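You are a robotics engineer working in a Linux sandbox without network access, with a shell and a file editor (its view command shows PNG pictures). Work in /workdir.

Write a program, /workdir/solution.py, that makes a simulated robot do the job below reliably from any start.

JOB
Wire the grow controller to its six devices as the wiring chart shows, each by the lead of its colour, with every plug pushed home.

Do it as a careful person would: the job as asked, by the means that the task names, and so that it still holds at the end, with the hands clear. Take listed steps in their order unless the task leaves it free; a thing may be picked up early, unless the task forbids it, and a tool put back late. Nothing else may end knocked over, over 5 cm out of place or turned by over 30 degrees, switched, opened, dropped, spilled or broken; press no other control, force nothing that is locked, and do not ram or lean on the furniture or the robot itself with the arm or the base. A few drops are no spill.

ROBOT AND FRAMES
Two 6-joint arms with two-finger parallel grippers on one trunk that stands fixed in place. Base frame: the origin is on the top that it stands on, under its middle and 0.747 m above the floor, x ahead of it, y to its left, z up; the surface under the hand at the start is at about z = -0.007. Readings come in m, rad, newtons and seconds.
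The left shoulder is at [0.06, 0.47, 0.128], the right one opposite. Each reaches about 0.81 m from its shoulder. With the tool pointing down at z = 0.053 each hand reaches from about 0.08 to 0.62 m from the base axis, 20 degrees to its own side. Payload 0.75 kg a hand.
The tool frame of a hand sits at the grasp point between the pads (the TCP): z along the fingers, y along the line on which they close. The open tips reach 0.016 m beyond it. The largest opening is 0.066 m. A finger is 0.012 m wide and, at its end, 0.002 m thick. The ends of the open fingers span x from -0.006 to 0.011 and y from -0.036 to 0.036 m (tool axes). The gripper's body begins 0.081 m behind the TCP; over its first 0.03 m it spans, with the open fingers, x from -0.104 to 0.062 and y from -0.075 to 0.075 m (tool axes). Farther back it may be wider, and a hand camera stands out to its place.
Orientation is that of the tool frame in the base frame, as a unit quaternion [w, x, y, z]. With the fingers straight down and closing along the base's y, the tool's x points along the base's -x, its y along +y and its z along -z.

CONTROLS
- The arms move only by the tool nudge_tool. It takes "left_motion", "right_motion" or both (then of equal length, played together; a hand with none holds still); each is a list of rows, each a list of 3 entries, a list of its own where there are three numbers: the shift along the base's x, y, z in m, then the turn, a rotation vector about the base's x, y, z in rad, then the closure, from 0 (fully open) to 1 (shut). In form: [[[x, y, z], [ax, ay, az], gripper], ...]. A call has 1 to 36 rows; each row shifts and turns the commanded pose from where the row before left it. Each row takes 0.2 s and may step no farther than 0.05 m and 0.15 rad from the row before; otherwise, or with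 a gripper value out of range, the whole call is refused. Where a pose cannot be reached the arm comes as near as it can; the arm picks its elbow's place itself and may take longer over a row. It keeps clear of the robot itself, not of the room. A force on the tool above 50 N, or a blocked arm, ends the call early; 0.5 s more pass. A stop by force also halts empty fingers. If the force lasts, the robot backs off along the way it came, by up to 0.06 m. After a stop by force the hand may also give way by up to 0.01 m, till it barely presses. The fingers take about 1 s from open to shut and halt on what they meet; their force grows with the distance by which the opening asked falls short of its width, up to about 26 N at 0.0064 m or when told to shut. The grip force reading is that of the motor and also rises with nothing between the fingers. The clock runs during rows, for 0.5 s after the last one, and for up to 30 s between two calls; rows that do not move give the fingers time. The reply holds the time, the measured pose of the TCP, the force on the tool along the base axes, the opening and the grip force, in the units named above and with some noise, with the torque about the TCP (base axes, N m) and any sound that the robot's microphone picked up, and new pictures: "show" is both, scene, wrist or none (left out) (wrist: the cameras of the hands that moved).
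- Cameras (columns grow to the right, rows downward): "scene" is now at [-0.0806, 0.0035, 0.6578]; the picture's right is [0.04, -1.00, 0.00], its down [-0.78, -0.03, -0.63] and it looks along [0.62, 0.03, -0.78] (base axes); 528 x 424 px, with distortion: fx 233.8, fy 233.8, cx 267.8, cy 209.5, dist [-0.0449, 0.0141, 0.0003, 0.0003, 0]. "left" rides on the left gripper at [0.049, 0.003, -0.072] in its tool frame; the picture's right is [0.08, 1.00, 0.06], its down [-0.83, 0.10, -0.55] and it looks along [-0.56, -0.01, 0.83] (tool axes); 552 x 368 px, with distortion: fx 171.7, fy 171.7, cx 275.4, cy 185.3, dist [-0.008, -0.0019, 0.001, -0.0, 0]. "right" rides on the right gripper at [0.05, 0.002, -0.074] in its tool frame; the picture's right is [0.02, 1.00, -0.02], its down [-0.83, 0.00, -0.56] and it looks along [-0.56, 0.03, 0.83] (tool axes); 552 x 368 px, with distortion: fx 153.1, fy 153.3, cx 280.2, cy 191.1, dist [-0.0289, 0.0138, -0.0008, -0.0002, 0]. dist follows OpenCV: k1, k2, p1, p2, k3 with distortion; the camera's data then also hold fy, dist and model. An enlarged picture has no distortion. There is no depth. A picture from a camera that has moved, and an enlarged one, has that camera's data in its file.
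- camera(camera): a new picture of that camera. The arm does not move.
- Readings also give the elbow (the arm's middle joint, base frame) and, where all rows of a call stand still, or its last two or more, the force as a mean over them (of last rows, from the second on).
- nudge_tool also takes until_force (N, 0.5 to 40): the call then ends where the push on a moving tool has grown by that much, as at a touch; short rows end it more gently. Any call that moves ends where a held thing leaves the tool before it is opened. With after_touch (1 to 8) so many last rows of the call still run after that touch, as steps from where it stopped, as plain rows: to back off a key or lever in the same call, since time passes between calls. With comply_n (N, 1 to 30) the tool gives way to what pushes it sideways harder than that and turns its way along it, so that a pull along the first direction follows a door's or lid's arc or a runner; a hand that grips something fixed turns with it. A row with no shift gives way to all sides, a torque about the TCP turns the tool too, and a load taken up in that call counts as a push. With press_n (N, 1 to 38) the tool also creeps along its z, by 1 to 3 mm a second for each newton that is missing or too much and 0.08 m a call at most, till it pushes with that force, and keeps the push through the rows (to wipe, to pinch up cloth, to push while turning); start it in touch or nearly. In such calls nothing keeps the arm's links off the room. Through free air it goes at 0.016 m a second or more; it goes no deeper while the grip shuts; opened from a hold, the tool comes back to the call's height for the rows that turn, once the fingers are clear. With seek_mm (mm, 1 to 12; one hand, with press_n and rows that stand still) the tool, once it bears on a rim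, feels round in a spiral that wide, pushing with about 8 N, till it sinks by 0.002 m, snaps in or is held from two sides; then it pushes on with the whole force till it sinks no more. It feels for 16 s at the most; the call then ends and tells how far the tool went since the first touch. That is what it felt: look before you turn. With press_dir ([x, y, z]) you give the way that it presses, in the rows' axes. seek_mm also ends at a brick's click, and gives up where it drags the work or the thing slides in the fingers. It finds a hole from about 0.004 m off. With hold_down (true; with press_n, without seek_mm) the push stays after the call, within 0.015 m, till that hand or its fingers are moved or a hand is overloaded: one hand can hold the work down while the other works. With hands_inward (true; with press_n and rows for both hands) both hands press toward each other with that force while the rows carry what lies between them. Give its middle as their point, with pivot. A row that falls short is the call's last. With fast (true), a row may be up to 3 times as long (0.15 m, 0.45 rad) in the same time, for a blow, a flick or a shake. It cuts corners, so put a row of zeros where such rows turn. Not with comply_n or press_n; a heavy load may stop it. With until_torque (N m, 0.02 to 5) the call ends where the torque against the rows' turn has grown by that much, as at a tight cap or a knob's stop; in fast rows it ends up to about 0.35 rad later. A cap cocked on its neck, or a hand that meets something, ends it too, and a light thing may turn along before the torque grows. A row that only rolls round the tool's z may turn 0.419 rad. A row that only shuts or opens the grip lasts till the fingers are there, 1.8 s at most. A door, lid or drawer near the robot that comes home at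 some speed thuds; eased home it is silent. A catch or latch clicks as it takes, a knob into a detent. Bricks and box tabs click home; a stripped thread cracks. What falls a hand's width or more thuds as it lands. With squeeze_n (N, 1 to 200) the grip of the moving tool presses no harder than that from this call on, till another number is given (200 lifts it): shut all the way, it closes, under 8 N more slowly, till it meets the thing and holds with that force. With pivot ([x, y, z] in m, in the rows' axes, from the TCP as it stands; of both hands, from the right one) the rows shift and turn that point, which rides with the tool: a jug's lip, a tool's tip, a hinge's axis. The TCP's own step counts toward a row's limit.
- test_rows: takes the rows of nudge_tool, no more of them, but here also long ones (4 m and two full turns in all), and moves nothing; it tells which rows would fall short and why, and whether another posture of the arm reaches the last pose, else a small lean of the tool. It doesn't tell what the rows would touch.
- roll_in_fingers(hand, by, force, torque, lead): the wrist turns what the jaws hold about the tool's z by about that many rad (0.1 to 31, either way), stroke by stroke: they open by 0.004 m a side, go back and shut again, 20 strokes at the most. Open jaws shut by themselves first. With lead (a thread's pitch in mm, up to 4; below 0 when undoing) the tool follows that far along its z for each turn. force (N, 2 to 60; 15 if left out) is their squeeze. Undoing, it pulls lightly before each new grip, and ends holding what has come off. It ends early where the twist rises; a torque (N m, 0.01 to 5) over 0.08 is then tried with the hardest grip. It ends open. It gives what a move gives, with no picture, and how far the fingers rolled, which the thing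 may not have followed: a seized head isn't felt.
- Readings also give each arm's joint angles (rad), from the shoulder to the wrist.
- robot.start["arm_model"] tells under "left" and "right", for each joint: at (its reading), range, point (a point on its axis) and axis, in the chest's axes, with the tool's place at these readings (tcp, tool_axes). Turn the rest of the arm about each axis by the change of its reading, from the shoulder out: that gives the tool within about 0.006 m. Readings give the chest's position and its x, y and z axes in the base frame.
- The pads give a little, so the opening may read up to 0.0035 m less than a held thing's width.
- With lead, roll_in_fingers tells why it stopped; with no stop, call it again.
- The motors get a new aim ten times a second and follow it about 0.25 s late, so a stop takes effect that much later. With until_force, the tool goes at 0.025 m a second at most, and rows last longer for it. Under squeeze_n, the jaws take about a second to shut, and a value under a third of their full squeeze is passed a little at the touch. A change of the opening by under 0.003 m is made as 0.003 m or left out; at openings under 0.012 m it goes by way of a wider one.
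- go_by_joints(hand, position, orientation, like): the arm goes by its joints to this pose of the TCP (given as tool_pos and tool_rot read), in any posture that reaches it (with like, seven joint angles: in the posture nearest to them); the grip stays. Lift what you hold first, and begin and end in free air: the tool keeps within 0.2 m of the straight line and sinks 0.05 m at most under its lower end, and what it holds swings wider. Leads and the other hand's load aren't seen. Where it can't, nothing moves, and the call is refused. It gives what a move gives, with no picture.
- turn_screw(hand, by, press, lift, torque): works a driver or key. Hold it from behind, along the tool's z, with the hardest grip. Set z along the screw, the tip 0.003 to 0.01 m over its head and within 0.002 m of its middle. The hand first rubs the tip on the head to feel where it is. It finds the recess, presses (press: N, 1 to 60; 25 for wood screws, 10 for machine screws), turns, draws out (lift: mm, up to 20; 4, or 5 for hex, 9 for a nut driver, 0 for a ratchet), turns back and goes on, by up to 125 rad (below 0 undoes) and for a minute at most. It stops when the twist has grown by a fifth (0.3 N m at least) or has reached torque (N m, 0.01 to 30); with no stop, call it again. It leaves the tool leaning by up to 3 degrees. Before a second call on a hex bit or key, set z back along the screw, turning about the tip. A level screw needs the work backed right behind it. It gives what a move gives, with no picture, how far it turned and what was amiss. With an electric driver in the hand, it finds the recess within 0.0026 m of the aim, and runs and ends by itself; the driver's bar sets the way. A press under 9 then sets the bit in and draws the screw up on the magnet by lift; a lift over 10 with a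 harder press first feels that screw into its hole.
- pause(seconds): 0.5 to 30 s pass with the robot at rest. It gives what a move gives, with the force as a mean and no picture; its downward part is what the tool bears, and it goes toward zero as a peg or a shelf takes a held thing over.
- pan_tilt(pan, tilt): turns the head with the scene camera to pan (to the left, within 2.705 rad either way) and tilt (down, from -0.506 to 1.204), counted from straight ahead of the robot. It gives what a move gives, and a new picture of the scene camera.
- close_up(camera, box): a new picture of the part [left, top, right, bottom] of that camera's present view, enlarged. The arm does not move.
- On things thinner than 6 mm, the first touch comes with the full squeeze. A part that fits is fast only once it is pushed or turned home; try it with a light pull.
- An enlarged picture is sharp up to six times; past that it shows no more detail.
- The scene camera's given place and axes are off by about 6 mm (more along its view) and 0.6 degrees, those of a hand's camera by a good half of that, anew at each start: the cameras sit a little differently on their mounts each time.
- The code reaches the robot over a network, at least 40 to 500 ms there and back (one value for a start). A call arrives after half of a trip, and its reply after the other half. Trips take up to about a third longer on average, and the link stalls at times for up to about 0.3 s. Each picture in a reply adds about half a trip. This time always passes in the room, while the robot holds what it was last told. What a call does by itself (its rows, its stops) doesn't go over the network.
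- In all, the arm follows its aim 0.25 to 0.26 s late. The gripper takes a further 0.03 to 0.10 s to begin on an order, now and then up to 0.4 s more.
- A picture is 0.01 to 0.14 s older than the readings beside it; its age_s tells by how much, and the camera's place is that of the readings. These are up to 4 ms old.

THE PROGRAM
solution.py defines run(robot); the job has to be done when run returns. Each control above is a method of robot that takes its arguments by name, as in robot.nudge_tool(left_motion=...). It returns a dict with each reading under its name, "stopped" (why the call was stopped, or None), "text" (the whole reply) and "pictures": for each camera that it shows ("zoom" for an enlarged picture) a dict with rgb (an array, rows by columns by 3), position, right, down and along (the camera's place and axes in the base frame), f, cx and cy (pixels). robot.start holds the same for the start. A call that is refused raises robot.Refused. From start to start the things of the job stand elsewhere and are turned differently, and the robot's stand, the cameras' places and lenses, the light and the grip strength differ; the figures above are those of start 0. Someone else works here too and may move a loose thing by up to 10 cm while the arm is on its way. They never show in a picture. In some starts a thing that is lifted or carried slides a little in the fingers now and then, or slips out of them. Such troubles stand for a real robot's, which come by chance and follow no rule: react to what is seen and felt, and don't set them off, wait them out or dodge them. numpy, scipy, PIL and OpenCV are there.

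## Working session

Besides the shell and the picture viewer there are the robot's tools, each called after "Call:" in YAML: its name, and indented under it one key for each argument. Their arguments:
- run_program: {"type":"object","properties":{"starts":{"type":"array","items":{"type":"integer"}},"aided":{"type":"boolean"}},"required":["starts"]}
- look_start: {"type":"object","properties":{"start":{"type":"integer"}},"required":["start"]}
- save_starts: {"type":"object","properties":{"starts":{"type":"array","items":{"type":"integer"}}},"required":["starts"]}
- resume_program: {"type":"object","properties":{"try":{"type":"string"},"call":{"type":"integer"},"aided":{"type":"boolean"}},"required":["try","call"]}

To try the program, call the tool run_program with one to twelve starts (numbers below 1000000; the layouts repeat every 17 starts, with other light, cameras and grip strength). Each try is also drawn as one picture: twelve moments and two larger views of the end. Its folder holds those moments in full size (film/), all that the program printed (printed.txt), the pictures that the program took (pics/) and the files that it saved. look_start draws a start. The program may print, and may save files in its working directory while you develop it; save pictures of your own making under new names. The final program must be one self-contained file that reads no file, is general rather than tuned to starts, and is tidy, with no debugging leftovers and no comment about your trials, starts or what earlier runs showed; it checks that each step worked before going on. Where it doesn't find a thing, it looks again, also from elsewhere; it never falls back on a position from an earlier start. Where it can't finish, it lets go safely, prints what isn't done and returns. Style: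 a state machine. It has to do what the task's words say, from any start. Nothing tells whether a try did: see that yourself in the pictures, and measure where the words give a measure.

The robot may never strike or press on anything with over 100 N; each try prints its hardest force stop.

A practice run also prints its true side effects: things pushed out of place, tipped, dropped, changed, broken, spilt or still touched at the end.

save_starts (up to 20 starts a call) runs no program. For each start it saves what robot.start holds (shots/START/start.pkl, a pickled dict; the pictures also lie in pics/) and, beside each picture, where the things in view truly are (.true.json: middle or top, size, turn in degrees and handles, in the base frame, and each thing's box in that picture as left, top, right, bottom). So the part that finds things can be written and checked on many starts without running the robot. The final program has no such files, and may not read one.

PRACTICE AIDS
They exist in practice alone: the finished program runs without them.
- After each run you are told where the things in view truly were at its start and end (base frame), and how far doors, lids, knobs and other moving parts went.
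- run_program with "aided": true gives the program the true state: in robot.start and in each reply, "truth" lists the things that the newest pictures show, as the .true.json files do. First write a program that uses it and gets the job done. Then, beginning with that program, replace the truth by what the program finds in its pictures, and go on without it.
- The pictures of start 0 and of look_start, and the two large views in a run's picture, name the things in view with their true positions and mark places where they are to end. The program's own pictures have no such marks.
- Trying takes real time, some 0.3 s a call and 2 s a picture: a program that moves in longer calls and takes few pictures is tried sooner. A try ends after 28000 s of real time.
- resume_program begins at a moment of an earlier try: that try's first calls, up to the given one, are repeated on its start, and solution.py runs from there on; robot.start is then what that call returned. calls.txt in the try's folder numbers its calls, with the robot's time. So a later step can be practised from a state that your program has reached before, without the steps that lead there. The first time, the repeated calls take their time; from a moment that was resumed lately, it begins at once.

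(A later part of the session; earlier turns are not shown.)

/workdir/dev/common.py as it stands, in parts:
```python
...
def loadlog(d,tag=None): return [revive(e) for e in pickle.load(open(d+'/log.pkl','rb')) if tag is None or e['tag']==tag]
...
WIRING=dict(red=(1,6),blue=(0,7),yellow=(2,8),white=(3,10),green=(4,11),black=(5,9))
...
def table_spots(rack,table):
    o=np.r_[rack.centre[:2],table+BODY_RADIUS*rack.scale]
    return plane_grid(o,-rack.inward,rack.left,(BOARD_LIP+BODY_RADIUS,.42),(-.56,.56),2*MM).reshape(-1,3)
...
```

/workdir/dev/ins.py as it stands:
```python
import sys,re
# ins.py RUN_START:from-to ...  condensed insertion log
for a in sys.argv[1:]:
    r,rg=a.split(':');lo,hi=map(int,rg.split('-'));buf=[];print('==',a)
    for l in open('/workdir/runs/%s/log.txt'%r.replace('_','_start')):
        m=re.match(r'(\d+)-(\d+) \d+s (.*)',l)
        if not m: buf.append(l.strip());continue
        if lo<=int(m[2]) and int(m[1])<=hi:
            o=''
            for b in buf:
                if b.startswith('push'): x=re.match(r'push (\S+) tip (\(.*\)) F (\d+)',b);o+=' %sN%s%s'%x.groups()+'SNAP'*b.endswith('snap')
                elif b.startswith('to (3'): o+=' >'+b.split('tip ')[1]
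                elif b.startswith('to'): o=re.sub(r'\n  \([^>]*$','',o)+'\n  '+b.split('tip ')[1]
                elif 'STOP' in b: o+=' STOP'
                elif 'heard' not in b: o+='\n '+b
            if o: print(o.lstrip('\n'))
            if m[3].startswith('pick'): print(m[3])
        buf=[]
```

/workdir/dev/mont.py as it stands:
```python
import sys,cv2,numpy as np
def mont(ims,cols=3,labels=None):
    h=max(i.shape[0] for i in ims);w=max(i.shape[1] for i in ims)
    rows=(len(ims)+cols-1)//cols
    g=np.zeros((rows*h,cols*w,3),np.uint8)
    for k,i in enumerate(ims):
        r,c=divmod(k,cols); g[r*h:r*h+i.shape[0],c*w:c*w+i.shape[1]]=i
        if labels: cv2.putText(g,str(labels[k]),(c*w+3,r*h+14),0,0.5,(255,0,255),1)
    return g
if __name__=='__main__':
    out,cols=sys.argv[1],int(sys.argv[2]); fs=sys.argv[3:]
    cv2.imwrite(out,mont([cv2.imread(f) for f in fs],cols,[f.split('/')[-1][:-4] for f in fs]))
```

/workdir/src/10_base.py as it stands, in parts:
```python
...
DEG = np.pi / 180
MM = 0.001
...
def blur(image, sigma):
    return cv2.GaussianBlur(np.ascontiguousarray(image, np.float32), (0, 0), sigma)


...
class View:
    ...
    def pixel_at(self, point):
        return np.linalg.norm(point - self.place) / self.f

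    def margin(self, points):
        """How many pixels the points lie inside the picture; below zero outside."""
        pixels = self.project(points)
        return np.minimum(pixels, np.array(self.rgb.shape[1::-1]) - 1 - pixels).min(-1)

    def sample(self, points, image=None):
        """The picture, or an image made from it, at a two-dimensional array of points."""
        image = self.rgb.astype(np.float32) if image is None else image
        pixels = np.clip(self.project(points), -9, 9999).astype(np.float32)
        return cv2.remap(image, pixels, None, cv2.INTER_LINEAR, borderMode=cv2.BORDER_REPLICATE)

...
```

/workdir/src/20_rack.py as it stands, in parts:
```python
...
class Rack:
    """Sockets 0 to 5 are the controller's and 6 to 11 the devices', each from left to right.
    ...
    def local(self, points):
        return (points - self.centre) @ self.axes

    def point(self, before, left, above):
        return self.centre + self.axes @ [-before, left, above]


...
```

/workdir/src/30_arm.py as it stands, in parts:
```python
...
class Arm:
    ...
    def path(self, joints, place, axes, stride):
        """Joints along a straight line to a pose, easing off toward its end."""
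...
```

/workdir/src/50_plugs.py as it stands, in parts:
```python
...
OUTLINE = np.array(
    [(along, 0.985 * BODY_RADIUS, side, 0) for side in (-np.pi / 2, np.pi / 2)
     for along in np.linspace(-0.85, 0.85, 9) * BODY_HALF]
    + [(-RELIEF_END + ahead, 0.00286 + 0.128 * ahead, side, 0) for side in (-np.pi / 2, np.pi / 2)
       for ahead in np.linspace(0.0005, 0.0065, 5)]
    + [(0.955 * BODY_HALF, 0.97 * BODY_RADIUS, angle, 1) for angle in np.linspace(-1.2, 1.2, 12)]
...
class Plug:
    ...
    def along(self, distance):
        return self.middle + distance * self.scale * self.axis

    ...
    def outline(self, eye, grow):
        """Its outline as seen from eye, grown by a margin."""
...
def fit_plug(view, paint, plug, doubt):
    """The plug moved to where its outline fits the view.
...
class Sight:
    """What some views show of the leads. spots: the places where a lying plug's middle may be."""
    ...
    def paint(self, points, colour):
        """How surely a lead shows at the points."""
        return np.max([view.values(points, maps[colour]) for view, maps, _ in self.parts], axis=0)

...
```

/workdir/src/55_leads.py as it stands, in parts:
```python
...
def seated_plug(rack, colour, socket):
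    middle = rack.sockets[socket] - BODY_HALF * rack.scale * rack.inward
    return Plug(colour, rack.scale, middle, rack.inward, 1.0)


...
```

View /workdir/dev/m.png

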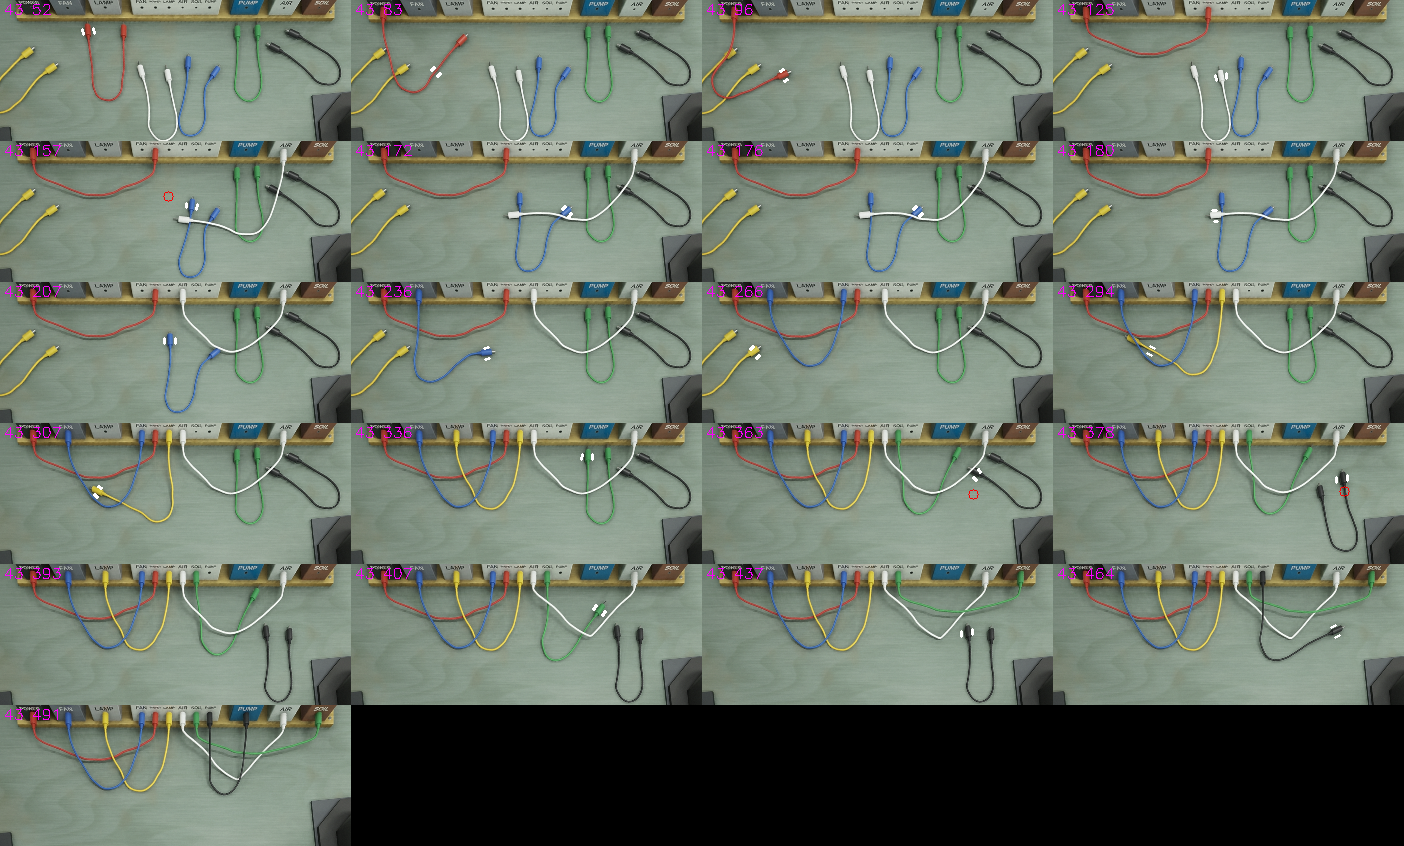

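```bash
cd /workdir && grep -h heard runs/01[89]*/log.txt | sed 's/.*heard: //' | sort | uniq -c; grep -h STOP runs/019*/log.txt | sed 's/.*STOP//; s/[0-9]\+/N/g' | cut -c1-150 | sort | uniq -c | sort -rn | head; cat > dev/t_cov.py <<'E'
from common import *
# coverage of overview tiles
import types
R=pickle.load(open('/workdir/dev/racks.pkl','rb'));print(type(R),list(R)[:20] if isinstance(R,dict) else len(R))
for s in (0,1,2,3,4,5,51,52,999,1700,4242):
    st=pickle.load(open(f'/workdir/shots/{s}/start.pkl','rb'));p=st['pictures']['scene'];print(s,p['rgb'].shape,round(p['f']),p.get('dist'),p.get('model'),[ (st['pictures'][k]['rgb'].shape[:2],round(st['pictures'][k]['f'])) for k in('left','right')])
E
python dev/t_cov.py
```

```text
      2 pop
     80 snap
      3 thud
     64  stopped in row N (right hand): the force on the tool passed its limit at N N (the readings are from after the stop); the commanded pose is now the me
     23  stopped in row N (left hand): the force on the tool passed its limit at N N (the readings are from after the stop); the commanded pose is now the mea
      3  stopped in row N (right hand): the held thing left the tool; the commanded pose is now the measured one
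<class 'dict'> [0, 1, 2, 3, 4, 5, 6, 7, 8, 9, 10, 11, 12, 13, 14, 15, 16]
0 (424, 528, 3) 234 [-0.04  0.01  0.    0.    0.  ] radial [((368, 552), 172), ((368, 552), 153)]
1 (424, 528, 3) 228 [-0.05  0.03 -0.    0.    0.  ] radial [((368, 552), 225), ((368, 552), 174)]
2 (424, 528, 3) 287 [-0.08  0.02  0.    0.    0.  ] radial [((368, 552), 156), ((368, 552), 167)]
3 (424, 528, 3) 225 [-0.01  0.01  0.   -0.    0.  ] radial [((368, 552), 158), ((368, 552), 136)]
4 (424, 528, 3) 264 [-0.04  0.01 -0.   -0.    0.  ] radial [((368, 552), 159), ((368, 552), 176)]
5 (424, 528, 3) 297 [-0.08 -0.   -0.   -0.    0.  ] radial [((368, 552), 169), ((368, 552), 221)]
51 (424, 528, 3) 248 [-0.07  0.02 -0.    0.    0.  ] radial [((368, 552), 159), ((368, 552), 137)]
52 (424, 528, 3) 278 [-0.06  0.   -0.   -0.    0.  ] radial [((368, 552), 178), ((368, 552), 156)]
999 (424, 528, 3) 294 [-0.05  0.02  0.    0.    0.  ] radial [((368, 552), 161), ((368, 552), 130)]
1700 (424, 528, 3) 261 [-0.07  0.02  0.    0.    0.  ] radial [((368, 552), 226), ((368, 552), 153)]
4242 (424, 528, 3) 281 [-0.08 -0.    0.    0.    0.  ] radial [((368, 552), 177), ((368, 552), 218)]
```

```bash
cd /workdir && cat > dev/t_cov.py <<'E'
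from common import *
R=pickle.load(open('/workdir/dev/racks.pkl','rb'));print(R[0] if not hasattr(R[0],'shape') else R[0].shape)
v=loadlog('/workdir/runs/019_start45','overview')[0]['views'][0]
for s in range(17):
    r=R[s];r=Rack(r if isinstance(r,np.ndarray) else r[0] if isinstance(r,(tuple,list)) else r['shape'])
    def tan(p): l=(p-v.place)@v.axes;return l[:2]/l[2]
    print(s,r.centre[:2],'%.0f'%(r.heading/DEG),*[tan(r.point(b,l,z)) for b,l,z in((0,.35,0),(0,-.35,0),(.02,.5,-.03),(.02,-.5,-.03),(.33,.5,-.03),(.33,-.5,-.03),(.33,0,-.03))])
E
python dev/t_cov.py; python - <<'E'
import sys;sys.path.insert(0,'/workdir/dev')
from common import *
# extent of leads in rack frame
for s in (35,36,37,38,40,41,42,43,44,45):
    L=[e for e in loadlog(f'/workdir/runs/019_start{s}','overview') if 'leads' in e]
    P=np.vstack([e['rack'].local(l.course) for e in L for l in e['leads']]);Q=np.vstack([e['rack'].local(p.middle) for e in L for l in e['leads'] for p in l.plugs])
    print(s,P.min(0)[:2],P.max(0)[:2],'plugs',Q.min(0)[:2],Q.max(0)[:2],'hidden',sum(p.score==0 for e in L for l in e['leads'] for p in l.plugs))
E
```

```text
(23,)
0 [0.46 0.  ] 6 [-0.44 -0.02] [ 0.4  -0.09] [-0.63  0.04] [ 0.57 -0.06] [-0.76  0.44] [0.77 0.28] [0.04 0.36]
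1 [0.38 0.02] -5 [-0.48 -0.01] [0.43 0.05] [-0.66  0.03] [0.62 0.11] [-0.9   0.43] [0.79 0.58] [-0.09  0.5 ]
2 [0.37 0.03] 4 [-0.52  0.06] [0.4  0.01] [-0.71  0.12] [0.58 0.04] [-0.9  0.6] [0.79 0.45] [-0.02  0.52]
3 [ 0.36 -0.07] -11 [-0.34 -0.03] [0.58 0.12] [-0.51 -0.01] [0.78 0.2 ] [-0.76  0.36] [0.95 0.73] [0.01 0.53]
4 [0.29 0.02] -13 [-0.47  0.04] [0.48 0.23] [-0.64  0.04] [0.7  0.32] [-0.95  0.45] [0.82 0.95] [-0.17  0.67]
5 [ 0.38 -0.11] -11 [-0.29 -0.04] [0.61 0.1 ] [-0.46 -0.03] [0.81 0.18] [-0.68  0.33] [0.98 0.68] [0.07 0.49]
6 [ 0.28 -0.02] -9 [-0.45  0.07] [0.53 0.2 ] [-0.64  0.09] [0.75 0.28] [-0.92  0.54] [0.94 0.88] [-0.06  0.7 ]
7 [ 0.35 -0.07] -8 [-0.36  0.01] [0.57 0.11] [-0.53  0.03] [0.76 0.18] [-0.76  0.43] [0.95 0.69] [0.04 0.55]
8 [0.41 0.01] -14 [-0.42 -0.09] [0.44 0.09] [-0.57 -0.08] [0.64 0.17] [-0.83  0.24] [0.71 0.66] [-0.15  0.43]
9 [ 0.39 -0.06] -6 [-0.37 -0.02] [0.53 0.05] [-0.54  0.  ] [0.72 0.11] [-0.75  0.39] [0.91 0.57] [0.04 0.48]
10 [ 0.33 -0.08] -13 [-0.34 -0.01] [0.59 0.17] [-0.51  0.  ] [0.81 0.26] [-0.77  0.38] [0.97 0.82] [0.   0.58]
11 [0.37 0.08] 7 [-0.58  0.09] [ 0.34 -0.01] [-0.77  0.15] [0.51 0.02] [-0.97  0.65] [0.73 0.41] [-0.06  0.52]
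12 [ 0.34 -0.11] -12 [-0.3  -0.01] [0.63 0.14] [-0.47 -0.  ] [0.84 0.23] [-0.71  0.38] [1.03 0.77] [0.07 0.56]
13 [0.32 0.05] 13 [-0.57  0.19] [0.37 0.  ] [-0.79  0.28] [0.54 0.01] [-0.94  0.87] [0.81 0.39] [0.05 0.6 ]
14 [0.37 0.05] 11 [-0.55  0.1 ] [ 0.35 -0.04] [-0.76  0.18] [ 0.52 -0.02] [-0.91  0.7 ] [0.76 0.34] [0.01 0.5 ]
15 [ 0.34 -0.05] -8 [-0.38  0.01] [0.55 0.12] [-0.56  0.03] [0.75 0.18] [-0.8   0.44] [0.94 0.71] [0.01 0.56]
16 [0.4  0.05] 8 [-0.53  0.06] [ 0.35 -0.05] [-0.73  0.12] [ 0.52 -0.03] [-0.89  0.59] [0.74 0.33] [-0.01  0.45]
35 [-0.31 -0.36] [-0.02  0.36] plugs [-0.18 -0.36] [0.01 0.33] hidden 4
36 [-0.31 -0.32] [0.04 0.3 ] plugs [-0.16 -0.33] [-0.01  0.31] hidden 4
37 [-0.3  -0.29] [-0.03  0.38] plugs [-0.16 -0.28] [-0.01  0.32] hidden 0
38 [-0.26 -0.39] [-0.03  0.31] plugs [-0.13 -0.33] [-0.01  0.27] hidden 0
40 [-0.34 -0.36] [-0.02  0.35] plugs [-0.2  -0.33] [0.   0.33] hidden 3
41 [-0.36 -0.33] [-0.03  0.35] plugs [-0.27 -0.33] [-0.01  0.33] hidden 5
42 [-0.31 -0.35] [-0.03  0.3 ] plugs [-0.16 -0.27] [-0.01  0.31] hidden 0
43 [-0.29 -0.4 ] [-0.03  0.45] plugs [-0.14 -0.32] [-0.01  0.35] hidden 0
44 [-0.26 -0.36] [0.05 0.3 ] plugs [-0.15 -0.36] [-0.01  0.32] hidden 0
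45 [-0.32 -0.39] [-0.03  0.31] plugs [-0.17 -0.34] [-0.01  0.32] hidden 0
```

```bash
cd /workdir && python dev/ins.py 019_35:362-406 019_37:141-215 019_37:269-300 019_38:87-125 019_40:84-120 019_40:378-430 019_44:146-200 | cut -c1-210
```

```text
== 019_35:362-406
pick>carry  w-1.4 touch 0.6 table 1.0 held mid (2.6 0.0 10.6) tilt 30.6 yaw -0.0 sc 0.79
 held mid (2.8 0.0 11.4) tilt 31.4 yaw 0.3 sc 0.45 w 12.2 tip (-34.5 1.2 27.0)
 held mid (2.5 -0.2 12.2) tilt 30.3 yaw -0.0 sc 0.49 w 12.2 tip (-12.7 -2.2 0.8)
  (-3.3 -0.3 0.4) >(1.9 0.1 -1.2) 2N(2.1 0.3 -1.0)21 4N(2.2 0.3 -1.1)21 6N(2.2 0.4 -1.1)22 8N(2.5 0.3 -0.9)21 0N(2.3 0.6 -0.7)6
  (-3.5 -0.4 0.1) >(1.7 0.5 -0.6) 2N(2.3 0.7 -0.7)19 4N(2.4 0.7 -0.7)24 6N(2.6 0.6 -0.6)25 8N(2.6 0.6 -0.6)27 0N(2.8 0.5 -0.3)8
  (-4.2 -0.5 1.6) >(1.9 -0.2 1.6) 2N(2.9 0.0 1.2)15 4N(3.6 0.0 0.8)15 6N(4.8 -0.5 0.7)19
 6N(6.1 -0.3 0.4)19 8N(7.6 -0.1 0.4)23 10N(10.3 -0.3 0.5)24SNAP 12N(10.4 -0.4 0.5)27 0N(10.1 0.0 0.7)11
== 019_37:141-215
pick>carry  w-1.2 touch 1.9 table 1.8 held mid (2.6 0.0 9.3) tilt -0.5 yaw -0.0 sc 0.74
 held mid (2.5 -0.0 9.7) tilt 0.6 yaw -1.0 sc 0.50 w 12.0 tip (-34.2 3.4 34.3)
 held mid (2.5 -0.2 9.5) tilt 0.2 yaw -0.9 sc 0.57 w 12.0 tip (-17.3 -3.5 -2.4)
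  (-3.4 -0.6 -0.2) >(-3.1 0.3 -0.5) 2N(-3.2 0.3 -0.6)18 4N(-3.1 0.2 -0.7)23 6N(-3.0 0.1 -0.6)27 8N(-2.8 -0.1 -0.5)24 0N(-2.8 0.0 -0.5)3
  (-4.2 0.0 -0.6) >(-3.7 0.9 -0.8) 2N(-3.9 0.7 -0.8)20 4N(-4.2 0.5 -0.9)24 6N(-4.2 0.4 -0.9)26 8N(-4.0 0.2 -1.0)31 0N(-4.1 0.4 -0.9)8
  (-2.7 -1.3 1.8) >(-3.6 0.2 0.9) 2N(-3.7 0.2 0.9)14 4N(-3.8 0.1 0.9)21 6N(-3.7 0.1 0.9)29 8N(-3.7 -0.0 0.8)32 0N(-3.7 -0.1 0.9)10
  (-3.9 -0.5 -1.2) >(-3.3 0.8 -1.7) 2N(-3.7 0.8 -1.9)20 4N(-3.8 0.5 -2.0)22 6N(-3.8 0.4 -2.1)27 8N(-3.8 0.3 -2.0)26 0N(-4.1 0.9 -2.2)7
  (-4.4 1.9 -0.1) >(-3.4 2.1 0.0) 2N(-3.5 2.1 -0.0)16 4N(-3.5 1.9 0.0)23 6N(-3.5 1.6 0.1)28 8N(-3.3 1.4 0.1)27 0N(-4.0 2.0 0.1)7
  (-3.3 -1.9 -0.3) >(-3.1 -0.7 -0.6) 2N(-3.2 -0.9 -0.6)18 4N(-3.2 -1.2 -0.7)22 6N(-3.0 -1.3 -0.8)29 8N(-3.0 -1.4 -1.1)28 0N(-3.0 -1.4 -0.9)8
  (-4.1 0.3 3.3) >(-3.1 -0.6 2.8) 2N(-3.3 -0.7 2.9)19 4N(-3.4 -0.8 2.8)23 6N(-3.4 -0.8 2.8)30 8N(-3.4 -0.9 2.9)27 0N(-3.4 -0.7 2.9)4
  (-3.0 -0.4 -2.2) >(-3.0 1.2 -4.0) 2N(-3.0 1.3 -4.0)17 4N(-3.0 1.3 -4.0)24 6N(-3.0 1.3 -4.0)25 8N(-2.9 1.0 -4.1)34 0N(-3.8 1.8 -3.9)4
== 019_37:269-300
pick>carry  w-1.2 touch 1.2 table 1.7 held mid (3.4 0.0 9.9) tilt 20.1 yaw 0.0 sc 0.90
 held mid (3.6 0.1 11.3) tilt 21.7 yaw 0.8 sc 0.65 w 12.0 tip (-32.6 -0.4 28.4)
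 held mid (3.5 0.2 11.6) tilt 20.3 yaw 0.7 sc 0.69 w 12.0 tip (-16.7 0.6 0.3)
  (-3.4 -0.0 -0.2) >(1.0 -1.5 -1.1) 2N(1.1 -1.5 -1.1)11 4N(1.3 -1.6 -1.1)17 6N(1.4 -1.5 -1.1)26 8N(3.5 -0.3 -1.5)23 0N(3.5 0.1 -1.6)3
  (-3.9 0.5 0.1) >(1.2 -0.9 -1.7) 2N(1.4 -0.9 -1.7)22 4N(1.9 -0.9 -1.8)25 6N(3.4 -0.2 -1.5)26 8N(4.7 -0.3 -1.2)31
 6N(4.8 -0.3 -1.2)28 8N(5.2 -0.3 -1.2)23 10N(8.0 -0.2 -1.1)24SNAP 12N(8.7 -0.5 -1.1)35 0N(8.9 0.1 -1.1)2
== 019_38:87-125
pick>carry  w-1.5 touch -5.2 table -5.2 held mid (9.8 -0.0 12.2) tilt 20.9 yaw 0.0 sc 0.85
 held mid (9.3 -0.3 11.1) tilt 18.4 yaw 0.6 sc 0.71 w 11.5 tip (-32.8 -2.3 35.3)
 held mid (9.5 -0.2 10.7) tilt 18.3 yaw 0.6 sc 0.71 w 11.5 tip (-16.0 1.1 -3.3)
  (-3.4 1.5 -0.3) >(1.9 0.9 0.2) 2N(2.6 1.0 0.7)9 4N(2.7 1.1 0.8)17 6N(2.8 1.1 0.8)18 8N(3.0 1.2 0.5)23 0N(2.9 1.0 0.6)7
  (-3.8 -0.2 -0.2) >(1.9 -0.3 -0.7) 2N(1.9 -0.3 -0.7)12 4N(2.6 0.4 -0.0)11 6N(2.9 0.5 -0.0)15 8N(2.9 0.6 -0.0)18 0N(3.1 0.1 0.0)9
  (-5.7 -0.1 1.2) >(2.3 -0.3 1.1) 2N(2.4 0.0 0.9)14 4N(2.8 0.0 0.5)19 6N(2.9 0.1 0.5)15 8N(4.1 0.8 -0.5)22
 6N(5.7 0.9 -1.0)20 8N(6.4 1.1 -1.1)22 10N(8.1 1.1 -0.9)24 12N(8.8 1.2 -1.1)31 14N(9.0 1.4 -1.2)38 16N(9.1 1.5 -1.2)44 STOP 18N(8.9 0.5 -1.5)4 STOP 20N(8.8 0.5 -1.5)3 STOP 22N(8.9 0.6 -1.5)3 STOP 24N(9.0 0.6 -1
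== 019_40:84-120
pick>carry  w-1.4 touch 1.0 table 1.0 held mid (-1.5 -0.0 12.0) tilt 20.3 yaw 0.0 sc 0.83
 held mid (-2.1 0.0 13.2) tilt 19.7 yaw 0.4 sc 0.71 w 12.4 tip (-32.7 1.3 26.4)
 held mid (-2.3 0.0 13.8) tilt 18.9 yaw 0.4 sc 0.70 w 12.4 tip (-13.8 0.2 0.5)
  (-4.3 -0.1 -0.6) >(1.5 0.2 -0.4) 2N(2.1 0.3 0.0)20 4N(2.2 0.4 0.1)20 6N(2.2 0.3 -0.0)17 8N(2.5 0.3 -0.3)26 0N(2.5 0.2 -0.3)6
  (-4.4 -0.3 0.1) >(1.1 -0.1 -0.5) 2N(2.2 0.2 -0.5)6 4N(2.8 0.3 -0.3)17 6N(3.5 -0.0 -0.7)15 8N(5.2 0.2 -0.9)15
 6N(5.3 0.2 -0.9)15 8N(5.8 -0.1 -1.1)20 10N(7.9 -0.1 -0.8)24 12N(10.2 -0.1 -0.8)26SNAP 14N(10.4 -0.5 -0.8)26 0N(10.3 -0.7 -0.7)3
== 019_40:378-430
pick>carry  w-1.5 touch 1.5 table 1.2 held mid (2.6 -0.0 11.5) tilt 30.5 yaw -0.0 sc 0.89
 held mid (2.0 -0.1 12.4) tilt 27.5 yaw 0.3 sc 0.65 w 12.4 tip (-33.9 0.2 29.2)
 held mid (2.0 -0.1 12.5) tilt 26.9 yaw 0.2 sc 0.67 w 12.4 tip (-13.3 2.2 1.4)
  (-4.4 -0.8 -0.8) >(1.6 0.6 0.4) 2N(1.6 0.5 0.4)15 4N(1.7 0.6 0.4)14 6N(1.7 0.6 0.5)20 8N(1.8 0.6 0.5)20 0N(1.7 0.1 0.5)10
  (-3.9 0.1 -0.1) >(1.5 1.0 0.3) 2N(1.5 1.0 0.3)17 4N(1.4 1.1 0.3)10 6N(1.5 1.1 0.3)12 8N(1.5 1.2 0.3)17 0N(1.5 1.0 0.3)4
  (-3.0 1.4 1.1) >(0.8 0.1 2.2) 2N(0.8 0.2 2.2)8 4N(0.8 0.2 2.2)7 6N(0.8 0.2 2.3)11 8N(0.9 0.3 2.3)16 0N(0.7 -0.4 2.4)4
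  (-4.4 -0.0 -1.5) >(0.9 1.6 -1.1) 2N(0.9 1.7 -1.1)15 4N(0.9 1.8 -1.1)16 6N(1.0 1.9 -1.1)12 8N(1.0 1.9 -1.1)20 0N(0.9 1.7 -1.1)2
  (-4.3 1.5 0.5) >(1.7 1.0 -0.4) 2N(1.8 1.1 -0.4)12 4N(1.8 1.1 -0.4)16 6N(1.8 1.2 -0.3)12 8N(1.8 1.3 -0.3)16 0N(1.8 1.0 -0.3)7
  (-4.7 -2.5 -0.2) >(2.2 0.4 0.2) 2N(2.3 0.4 0.1)17 4N(2.3 0.5 0.1)17 6N(2.4 0.5 0.1)16 8N(8.1 0.2 -0.1)18
== 019_44:146-200
pick>carry  w-1.3 touch -6.8 table -6.5 held mid (2.7 -0.0 8.0) tilt -0.5 yaw 0.0 sc 0.86
 held mid (2.2 -0.5 9.3) tilt 0.3 yaw -0.4 sc 0.59 w 12.0 tip (-34.6 -1.8 27.1)
 held mid (2.0 -0.4 9.7) tilt 0.8 yaw -0.0 sc 0.68 w 12.0 tip (-13.4 -0.0 -0.5)
  (-4.4 0.3 0.0) >(1.9 -0.3 0.1) 2N(2.1 -0.4 0.1)14 4N(2.1 -0.5 0.1)15 6N(2.4 -0.5 -0.0)15 8N(3.6 -0.3 -0.7)14 0N(3.7 -0.1 -0.7)6
  (-4.6 0.4 0.6) >(1.6 -0.2 -0.1) 2N(2.5 -0.7 0.0)13 4N(2.5 -0.7 0.0)11 6N(2.7 -0.6 -0.1)16 8N(3.6 -0.5 -0.3)16 0N(3.5 -0.1 -0.4)3
  (-4.7 -0.2 1.0) >(1.2 -0.4 1.3) 2N(1.2 -0.5 1.3)15 4N(1.5 -0.7 1.0)15 6N(1.6 -0.6 0.9)16 8N(3.9 -0.3 0.2)18 0N(3.9 -0.1 0.2)10
  (-3.7 -0.4 -1.4) >(2.0 0.3 -1.3) 2N(2.4 0.3 -1.3)14 4N(2.4 0.3 -1.3)15 6N(2.5 0.1 -1.3)20 8N(4.0 -0.3 -0.4)23 0N(4.1 -0.2 -0.3)2
  (-3.3 1.8 0.3) >(1.9 1.6 0.1) 2N(1.9 1.5 -0.1)15 4N(3.3 0.3 -0.3)17 6N(4.7 -0.1 -0.2)21
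 6N(4.7 -0.2 -0.3)24 8N(5.0 -0.3 -0.2)27 10N(5.2 -0.3 -0.2)31 12N(5.5 -0.4 -0.2)27 14N(5.8 -0.7 -0.1)31 16N(6.3 -0.7 0.0)33 18N(6.8 -0.8 0.1)43 20N(7.5 -0.6 0.2)40 22N(8.0 -0.6 0.2)43 STOP 24N(8.5 -0.2 0.2)7SNA
```

```bash
cd /workdir && cat > dev/t_seat.py <<'E'
from common import *
# stand-out of seated plugs in overviews
def stand_out(S,rack,colour,socket):
    plug=seated_plug(rack,colour,socket)
    view,maps,_=max(S.parts,key=lambda p:p[0].margin(plug.middle))
    if view.margin(plug.middle)<20: return None
    outs=np.arange(-3,14,.25)*MM
    g=replace(plug,middle=plug.middle-outs[:,None]*plug.axis,axis=np.tile(plug.axis,(len(outs),1)))
    pixel=view.pixel_at(plug.middle);gap=max(pixel,.7*MM)
    image=blur(np.dstack([maps[colour],np.log(view.rgb+8.)]),.7*gap/pixel)
    rise=np.subtract(*(view.sample(g.outline(view.place,grow),image) for grow in(-gap,gap)))
    sc=(rise[...,0]+np.tanh(3*np.linalg.norm(rise[...,1:],axis=2)))
    a=sc.mean(1);b=sc[:,OUTLINE[:,3]!=0].mean(1)
    f=fit_plug(view,maps[colour],plug,np.array([3*MM,.3*MM,.1*MM,.01,.01]))
    return outs[a.argmax()]/MM,outs[b.argmax()]/MM,(plug.middle-f.middle)@plug.axis/MM,f.score
for d in sys.argv[1:]:
    L=loadlog('/workdir/runs/'+d.replace('_','_start'),'overview')
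    for e in L[-1:]:
        rack=Rack(e['rack'].shape);S=Sight(e['views'],table_spots(rack,e['table']),rack.scale);o=[]
        for c,ss in WIRING.items():
            for s in ss:
                r=stand_out(S,rack,c,s);p=seated_plug(rack,c,s);pa=S.paint(np.linspace(p.along(.005),p.along(-.03),20),c).mean()
                if r and(s in e['seated'] or pa>.25 or r[3]>.45): o.append('%s%d%s %.1f/%.1f/%.1f s%.2f p%.2f'%(c[:3],s,'' if s in e['seated'] else '?',*r,pa))
        print(d,e['call'],' | '.join(o))
E
python dev/t_seat.py 019_35 019_36 019_37 019_38 019_40 019_41 019_42 019_43 019_44 019_45
```

```text
019_35 451 red1 -0.2/-0.2/-0.0 s0.82 p1.00 | red6 -2.0/-3.0/-2.0 s0.78 p0.99 | blu0 -0.2/0.2/-0.3 s0.81 p0.87 | blu7 -0.2/-0.5/-0.3 s0.86 p1.00 | whi10? 5.2/5.2/5.3 s0.87 p1.00 | gre4 0.8/0.5/0.6 s0.78 p1.00 | gre11? 3.0/3.5/3.7 s0.83 p0.94 | bla5 1.0/0.5/0.8 s0.85 p1.00 | bla9 1.2/1.0/1.0 s0.73 p0.98
019_36 301 gre4 0.2/0.0/0.6 s0.80 p1.00 | gre11 0.0/0.0/0.1 s0.85 p0.97 | bla5 0.2/0.0/0.2 s0.84 p0.99 | bla9 2.2/2.2/2.2 s0.75 p0.78
019_37 515 red1 -0.2/0.0/0.2 s0.78 p0.94 | red6 -2.8/-2.5/-2.2 s0.68 p0.84 | blu7 -0.8/-1.0/-0.7 s0.83 p1.00 | yel2 1.0/1.0/1.2 s0.80 p1.00 | yel8 1.0/0.8/1.2 s0.80 p1.00 | whi3 0.8/0.8/0.7 s0.78 p0.99
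019_38 317 blu7 0.2/0.0/0.1 s0.85 p1.00
019_40 589 red6 -3.0/-3.0/-2.3 s0.72 p0.84 | blu7 -0.5/-0.8/-0.4 s0.83 p1.00 | gre4 0.2/0.0/0.2 s0.77 p0.98 | bla5 0.0/0.2/0.0 s0.88 p1.00 | bla9 1.0/0.8/0.6 s0.81 p0.99
019_41 472 red1 0.5/0.2/0.7 s0.73 p1.00 | red6 -2.5/-2.8/-2.0 s0.64 p0.95 | yel2 0.5/0.5/0.6 s0.80 p1.00 | yel8 1.2/1.0/1.1 s0.81 p1.00 | whi3 0.2/0.0/0.3 s0.83 p0.98 | gre4 -0.5/-0.2/-0.3 s0.80 p1.00 | gre11 -0.2/-0.2/0.1 s0.87 p0.99 | bla5 -1.0/-1.5/-0.9 s0.79 p0.99 | bla9 1.2/1.2/1.4 s0.79 p0.99
019_42 465 red1 -0.5/-0.5/-0.2 s0.78 p1.00 | blu0 -0.5/0.2/0.4 s0.82 p0.94 | blu7 -1.0/-0.8/-0.7 s0.78 p0.81 | yel2 0.8/0.8/1.0 s0.74 p1.00 | whi3 0.0/-0.2/-0.0 s0.88 p1.00 | whi10 0.8/0.5/0.7 s0.89 p1.00
019_43 491 red1 -0.5/-0.2/-0.3 s0.79 p0.95 | red6 -2.8/-2.8/-2.3 s0.77 p0.95 | blu0 0.5/0.8/0.6 s0.82 p0.97 | blu7 -0.8/-0.8/-0.5 s0.82 p1.00 | yel2 1.0/1.0/1.1 s0.72 p1.00 | yel8 0.5/0.5/0.6 s0.72 p1.00 | whi3 0.2/0.2/0.2 s0.85 p0.96 | whi10 1.5/1.2/1.2 s0.80 p0.99 | gre4 -0.2/-0.2/-0.2 s0.81 p1.00 | gre11 0.0/0.0/0.0 s0.89 p0.99 | bla5 -0.5/-0.8/-0.6 s0.85 p0.99 | bla9 1.0/1.2/0.7 s0.74 p0.94
019_44 318 bla5 -1.0/-1.0/-0.4 s0.79 p0.90 | bla9 2.0/2.0/2.0 s0.83 p1.00
019_45 167 gre11 2.2/2.0/2.1 s0.85 p1.00
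```

```bash
cd /workdir && cat > dev/t_seat.py <<'E'
from common import *
# stand-out of seated plugs over the overviews
for d in sys.argv[1:]:
    L=loadlog('/workdir/runs/'+d.replace('_','_start'),'overview');R={};F=[]
    for e in L[1::2]:
        rack=Rack(e['rack'].shape);S=Sight(e['views'],table_spots(rack,e['table']),rack.scale)
        for c,ss in WIRING.items():
            for s in ss:
                p=seated_plug(rack,c,s);view,maps,_=max(S.parts,key=lambda q:q[0].margin(p.middle))
                if view.margin(p.middle)<20: continue
                pa=S.paint(np.linspace(p.along(.005),p.along(-.03),20),c).mean()
                if s in e['seated'] or pa>.3:
                    f=fit_plug(view,maps[c],p,np.array([3*MM,.3*MM,.1*MM,.01,.01]));out=(p.middle-f.middle)@p.axis/MM
                    if s in e['seated']: R.setdefault((c[:3],s),[]).append((out,f.score,pa))
                    else: F.append('%s%d@%d %.1f s%.2f p%.2f'%(c[:3],s,e['call'],out,f.score,pa))
    print(d,' | '.join('%s%d %.1f[%.1f %.1f] s%.2f p%.2f'%(*k,v[0][0],min(x[0] for x in v)-v[0][0],max(x[0] for x in v)-v[0][0],min(x[1] for x in v),min(x[2] for x in v)) for k,v in R.items()),'  UNSEATED:',F)
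E
python dev/t_seat.py 019_35 019_37 019_40 019_41 019_42 019_43 019_44; grep -B3 -A3 "heard: pop" runs/01[89]*/log.txt | cut -c1-170
```

```text
019_35 red1 -0.0[-0.0 0.0] s0.82 p1.00 | red6 -1.9[-0.1 0.1] s0.78 p0.99 | blu0 -0.3[-0.0 0.0] s0.80 p0.86 | blu7 -0.4[0.0 0.1] s0.86 p1.00 | gre4 1.0[-0.4 0.0] s0.77 p1.00 | bla5 1.0[-0.3 0.0] s0.84 p0.98 | bla9 1.0[0.0 0.0] s0.73 p0.98   UNSEATED: ['gre11@322 4.4 s0.84 p1.00', 'gre11@362 3.5 s0.83 p0.94', 'whi10@451 5.3 s0.87 p1.00', 'gre11@451 3.7 s0.83 p0.94']
019_37 red1 0.1[0.0 0.1] s0.77 p0.93 | red6 -1.2[-1.1 0.0] s0.68 p0.84 | yel2 1.0[0.0 0.2] s0.78 p0.95 | yel8 1.2[-0.0 0.1] s0.80 p1.00 | whi3 0.9[-0.2 0.0] s0.77 p0.94 | blu7 -0.9[0.0 0.3] s0.82 p1.00   UNSEATED: []
019_40 red6 -3.2[0.0 1.0] s0.70 p0.84 | blu7 -0.4[-0.0 0.0] s0.82 p1.00 | gre4 0.2[-0.1 0.0] s0.77 p0.98 | bla5 0.1[-0.1 0.0] s0.88 p0.96 | bla9 0.5[0.0 0.1] s0.80 p0.95   UNSEATED: []
019_41 yel2 0.6[-0.1 0.0] s0.79 p1.00 | yel8 0.7[0.0 0.5] s0.81 p1.00 | gre11 0.1[-0.2 0.1] s0.86 p0.99 | gre4 -0.4[0.0 0.1] s0.80 p0.99 | red1 0.9[-0.3 0.0] s0.73 p1.00 | red6 -2.0[-0.1 0.0] s0.64 p0.95 | whi3 0.2[0.0 0.1] s0.81 p0.98 | bla5 -1.0[0.0 0.1] s0.79 p0.92 | bla9 1.4[0.0 0.0] s0.79 p0.99   UNSEATED: []
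019_42 blu0 0.1[-0.0 1.0] s0.82 p0.94 | blu7 -0.8[0.0 0.7] s0.78 p0.81 | whi3 0.1[-0.1 0.0] s0.88 p1.00 | whi10 0.7[-0.1 0.0] s0.89 p1.00 | red1 0.1[-0.4 0.0] s0.78 p1.00 | yel2 1.1[-0.1 0.0] s0.74 p1.00   UNSEATED: []
019_43 red6 -2.3[-0.1 0.0] s0.75 p0.95 | red1 -0.4[0.0 0.1] s0.79 p0.92 | whi10 1.2[-0.2 0.2] s0.76 p0.99 | blu7 -0.9[0.0 0.4] s0.82 p1.00 | whi3 0.5[-0.4 0.0] s0.82 p0.96 | blu0 0.6[-0.0 0.0] s0.82 p0.95 | yel2 1.1[-0.1 0.0] s0.72 p1.00 | yel8 0.6[-0.0 0.1] s0.72 p1.00 | gre4 -0.3[0.0 0.1] s0.81 p1.00 | gre11 0.0[0.0 0.0] s0.89 p0.99 | bla5 -0.7[0.0 0.0] s0.85 p0.99   UNSEATED: []
019_44 bla5 -0.4[-0.1 0.0] s0.78 p0.90 | bla9 2.1[-0.1 0.0] s0.83 p0.99   UNSEATED: []
runs/018_start18/log.txt-396-396 816s recover>lay_down 
runs/018_start18/log.txt-  [397] STOP stopped in row 3 (right hand): the force on the tool passed its limit at 50 N (the readings are from after the stop); the commanded 
runs/018_start18/log.txt-397-397 818s lay_down>recover TROUBLE the right arm was stopped: stopped in row 3 (right hand): the force on the tool passed its limit at 50 N (t
runs/018_start18/log.txt:  [398] heard: pop
runs/018_start18/log.txt-398-398 821s recover>lay_down 
runs/018_start18/log.txt-399-400 826s lay_down>let_go 
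runs/018_start18/log.txt-401-401 827s let_go>choose 
--
runs/018_start31/log.txt-566-566 893s finish>recover TROUBLE the right arm was stopped: stopped in row 3 (right hand): the force on the tool passed its limit at 60 N (the
runs/018_start31/log.txt-567-566 893s recover>choose 
runs/018_start31/log.txt-567-566 893s choose>finish 
runs/018_start31/log.txt:  [567] heard: pop
runs/018_start31/log.txt-567-570 895s finish>None 
runs/018_start31/log.txt-calls 570 real 1983 sim 894.9
```

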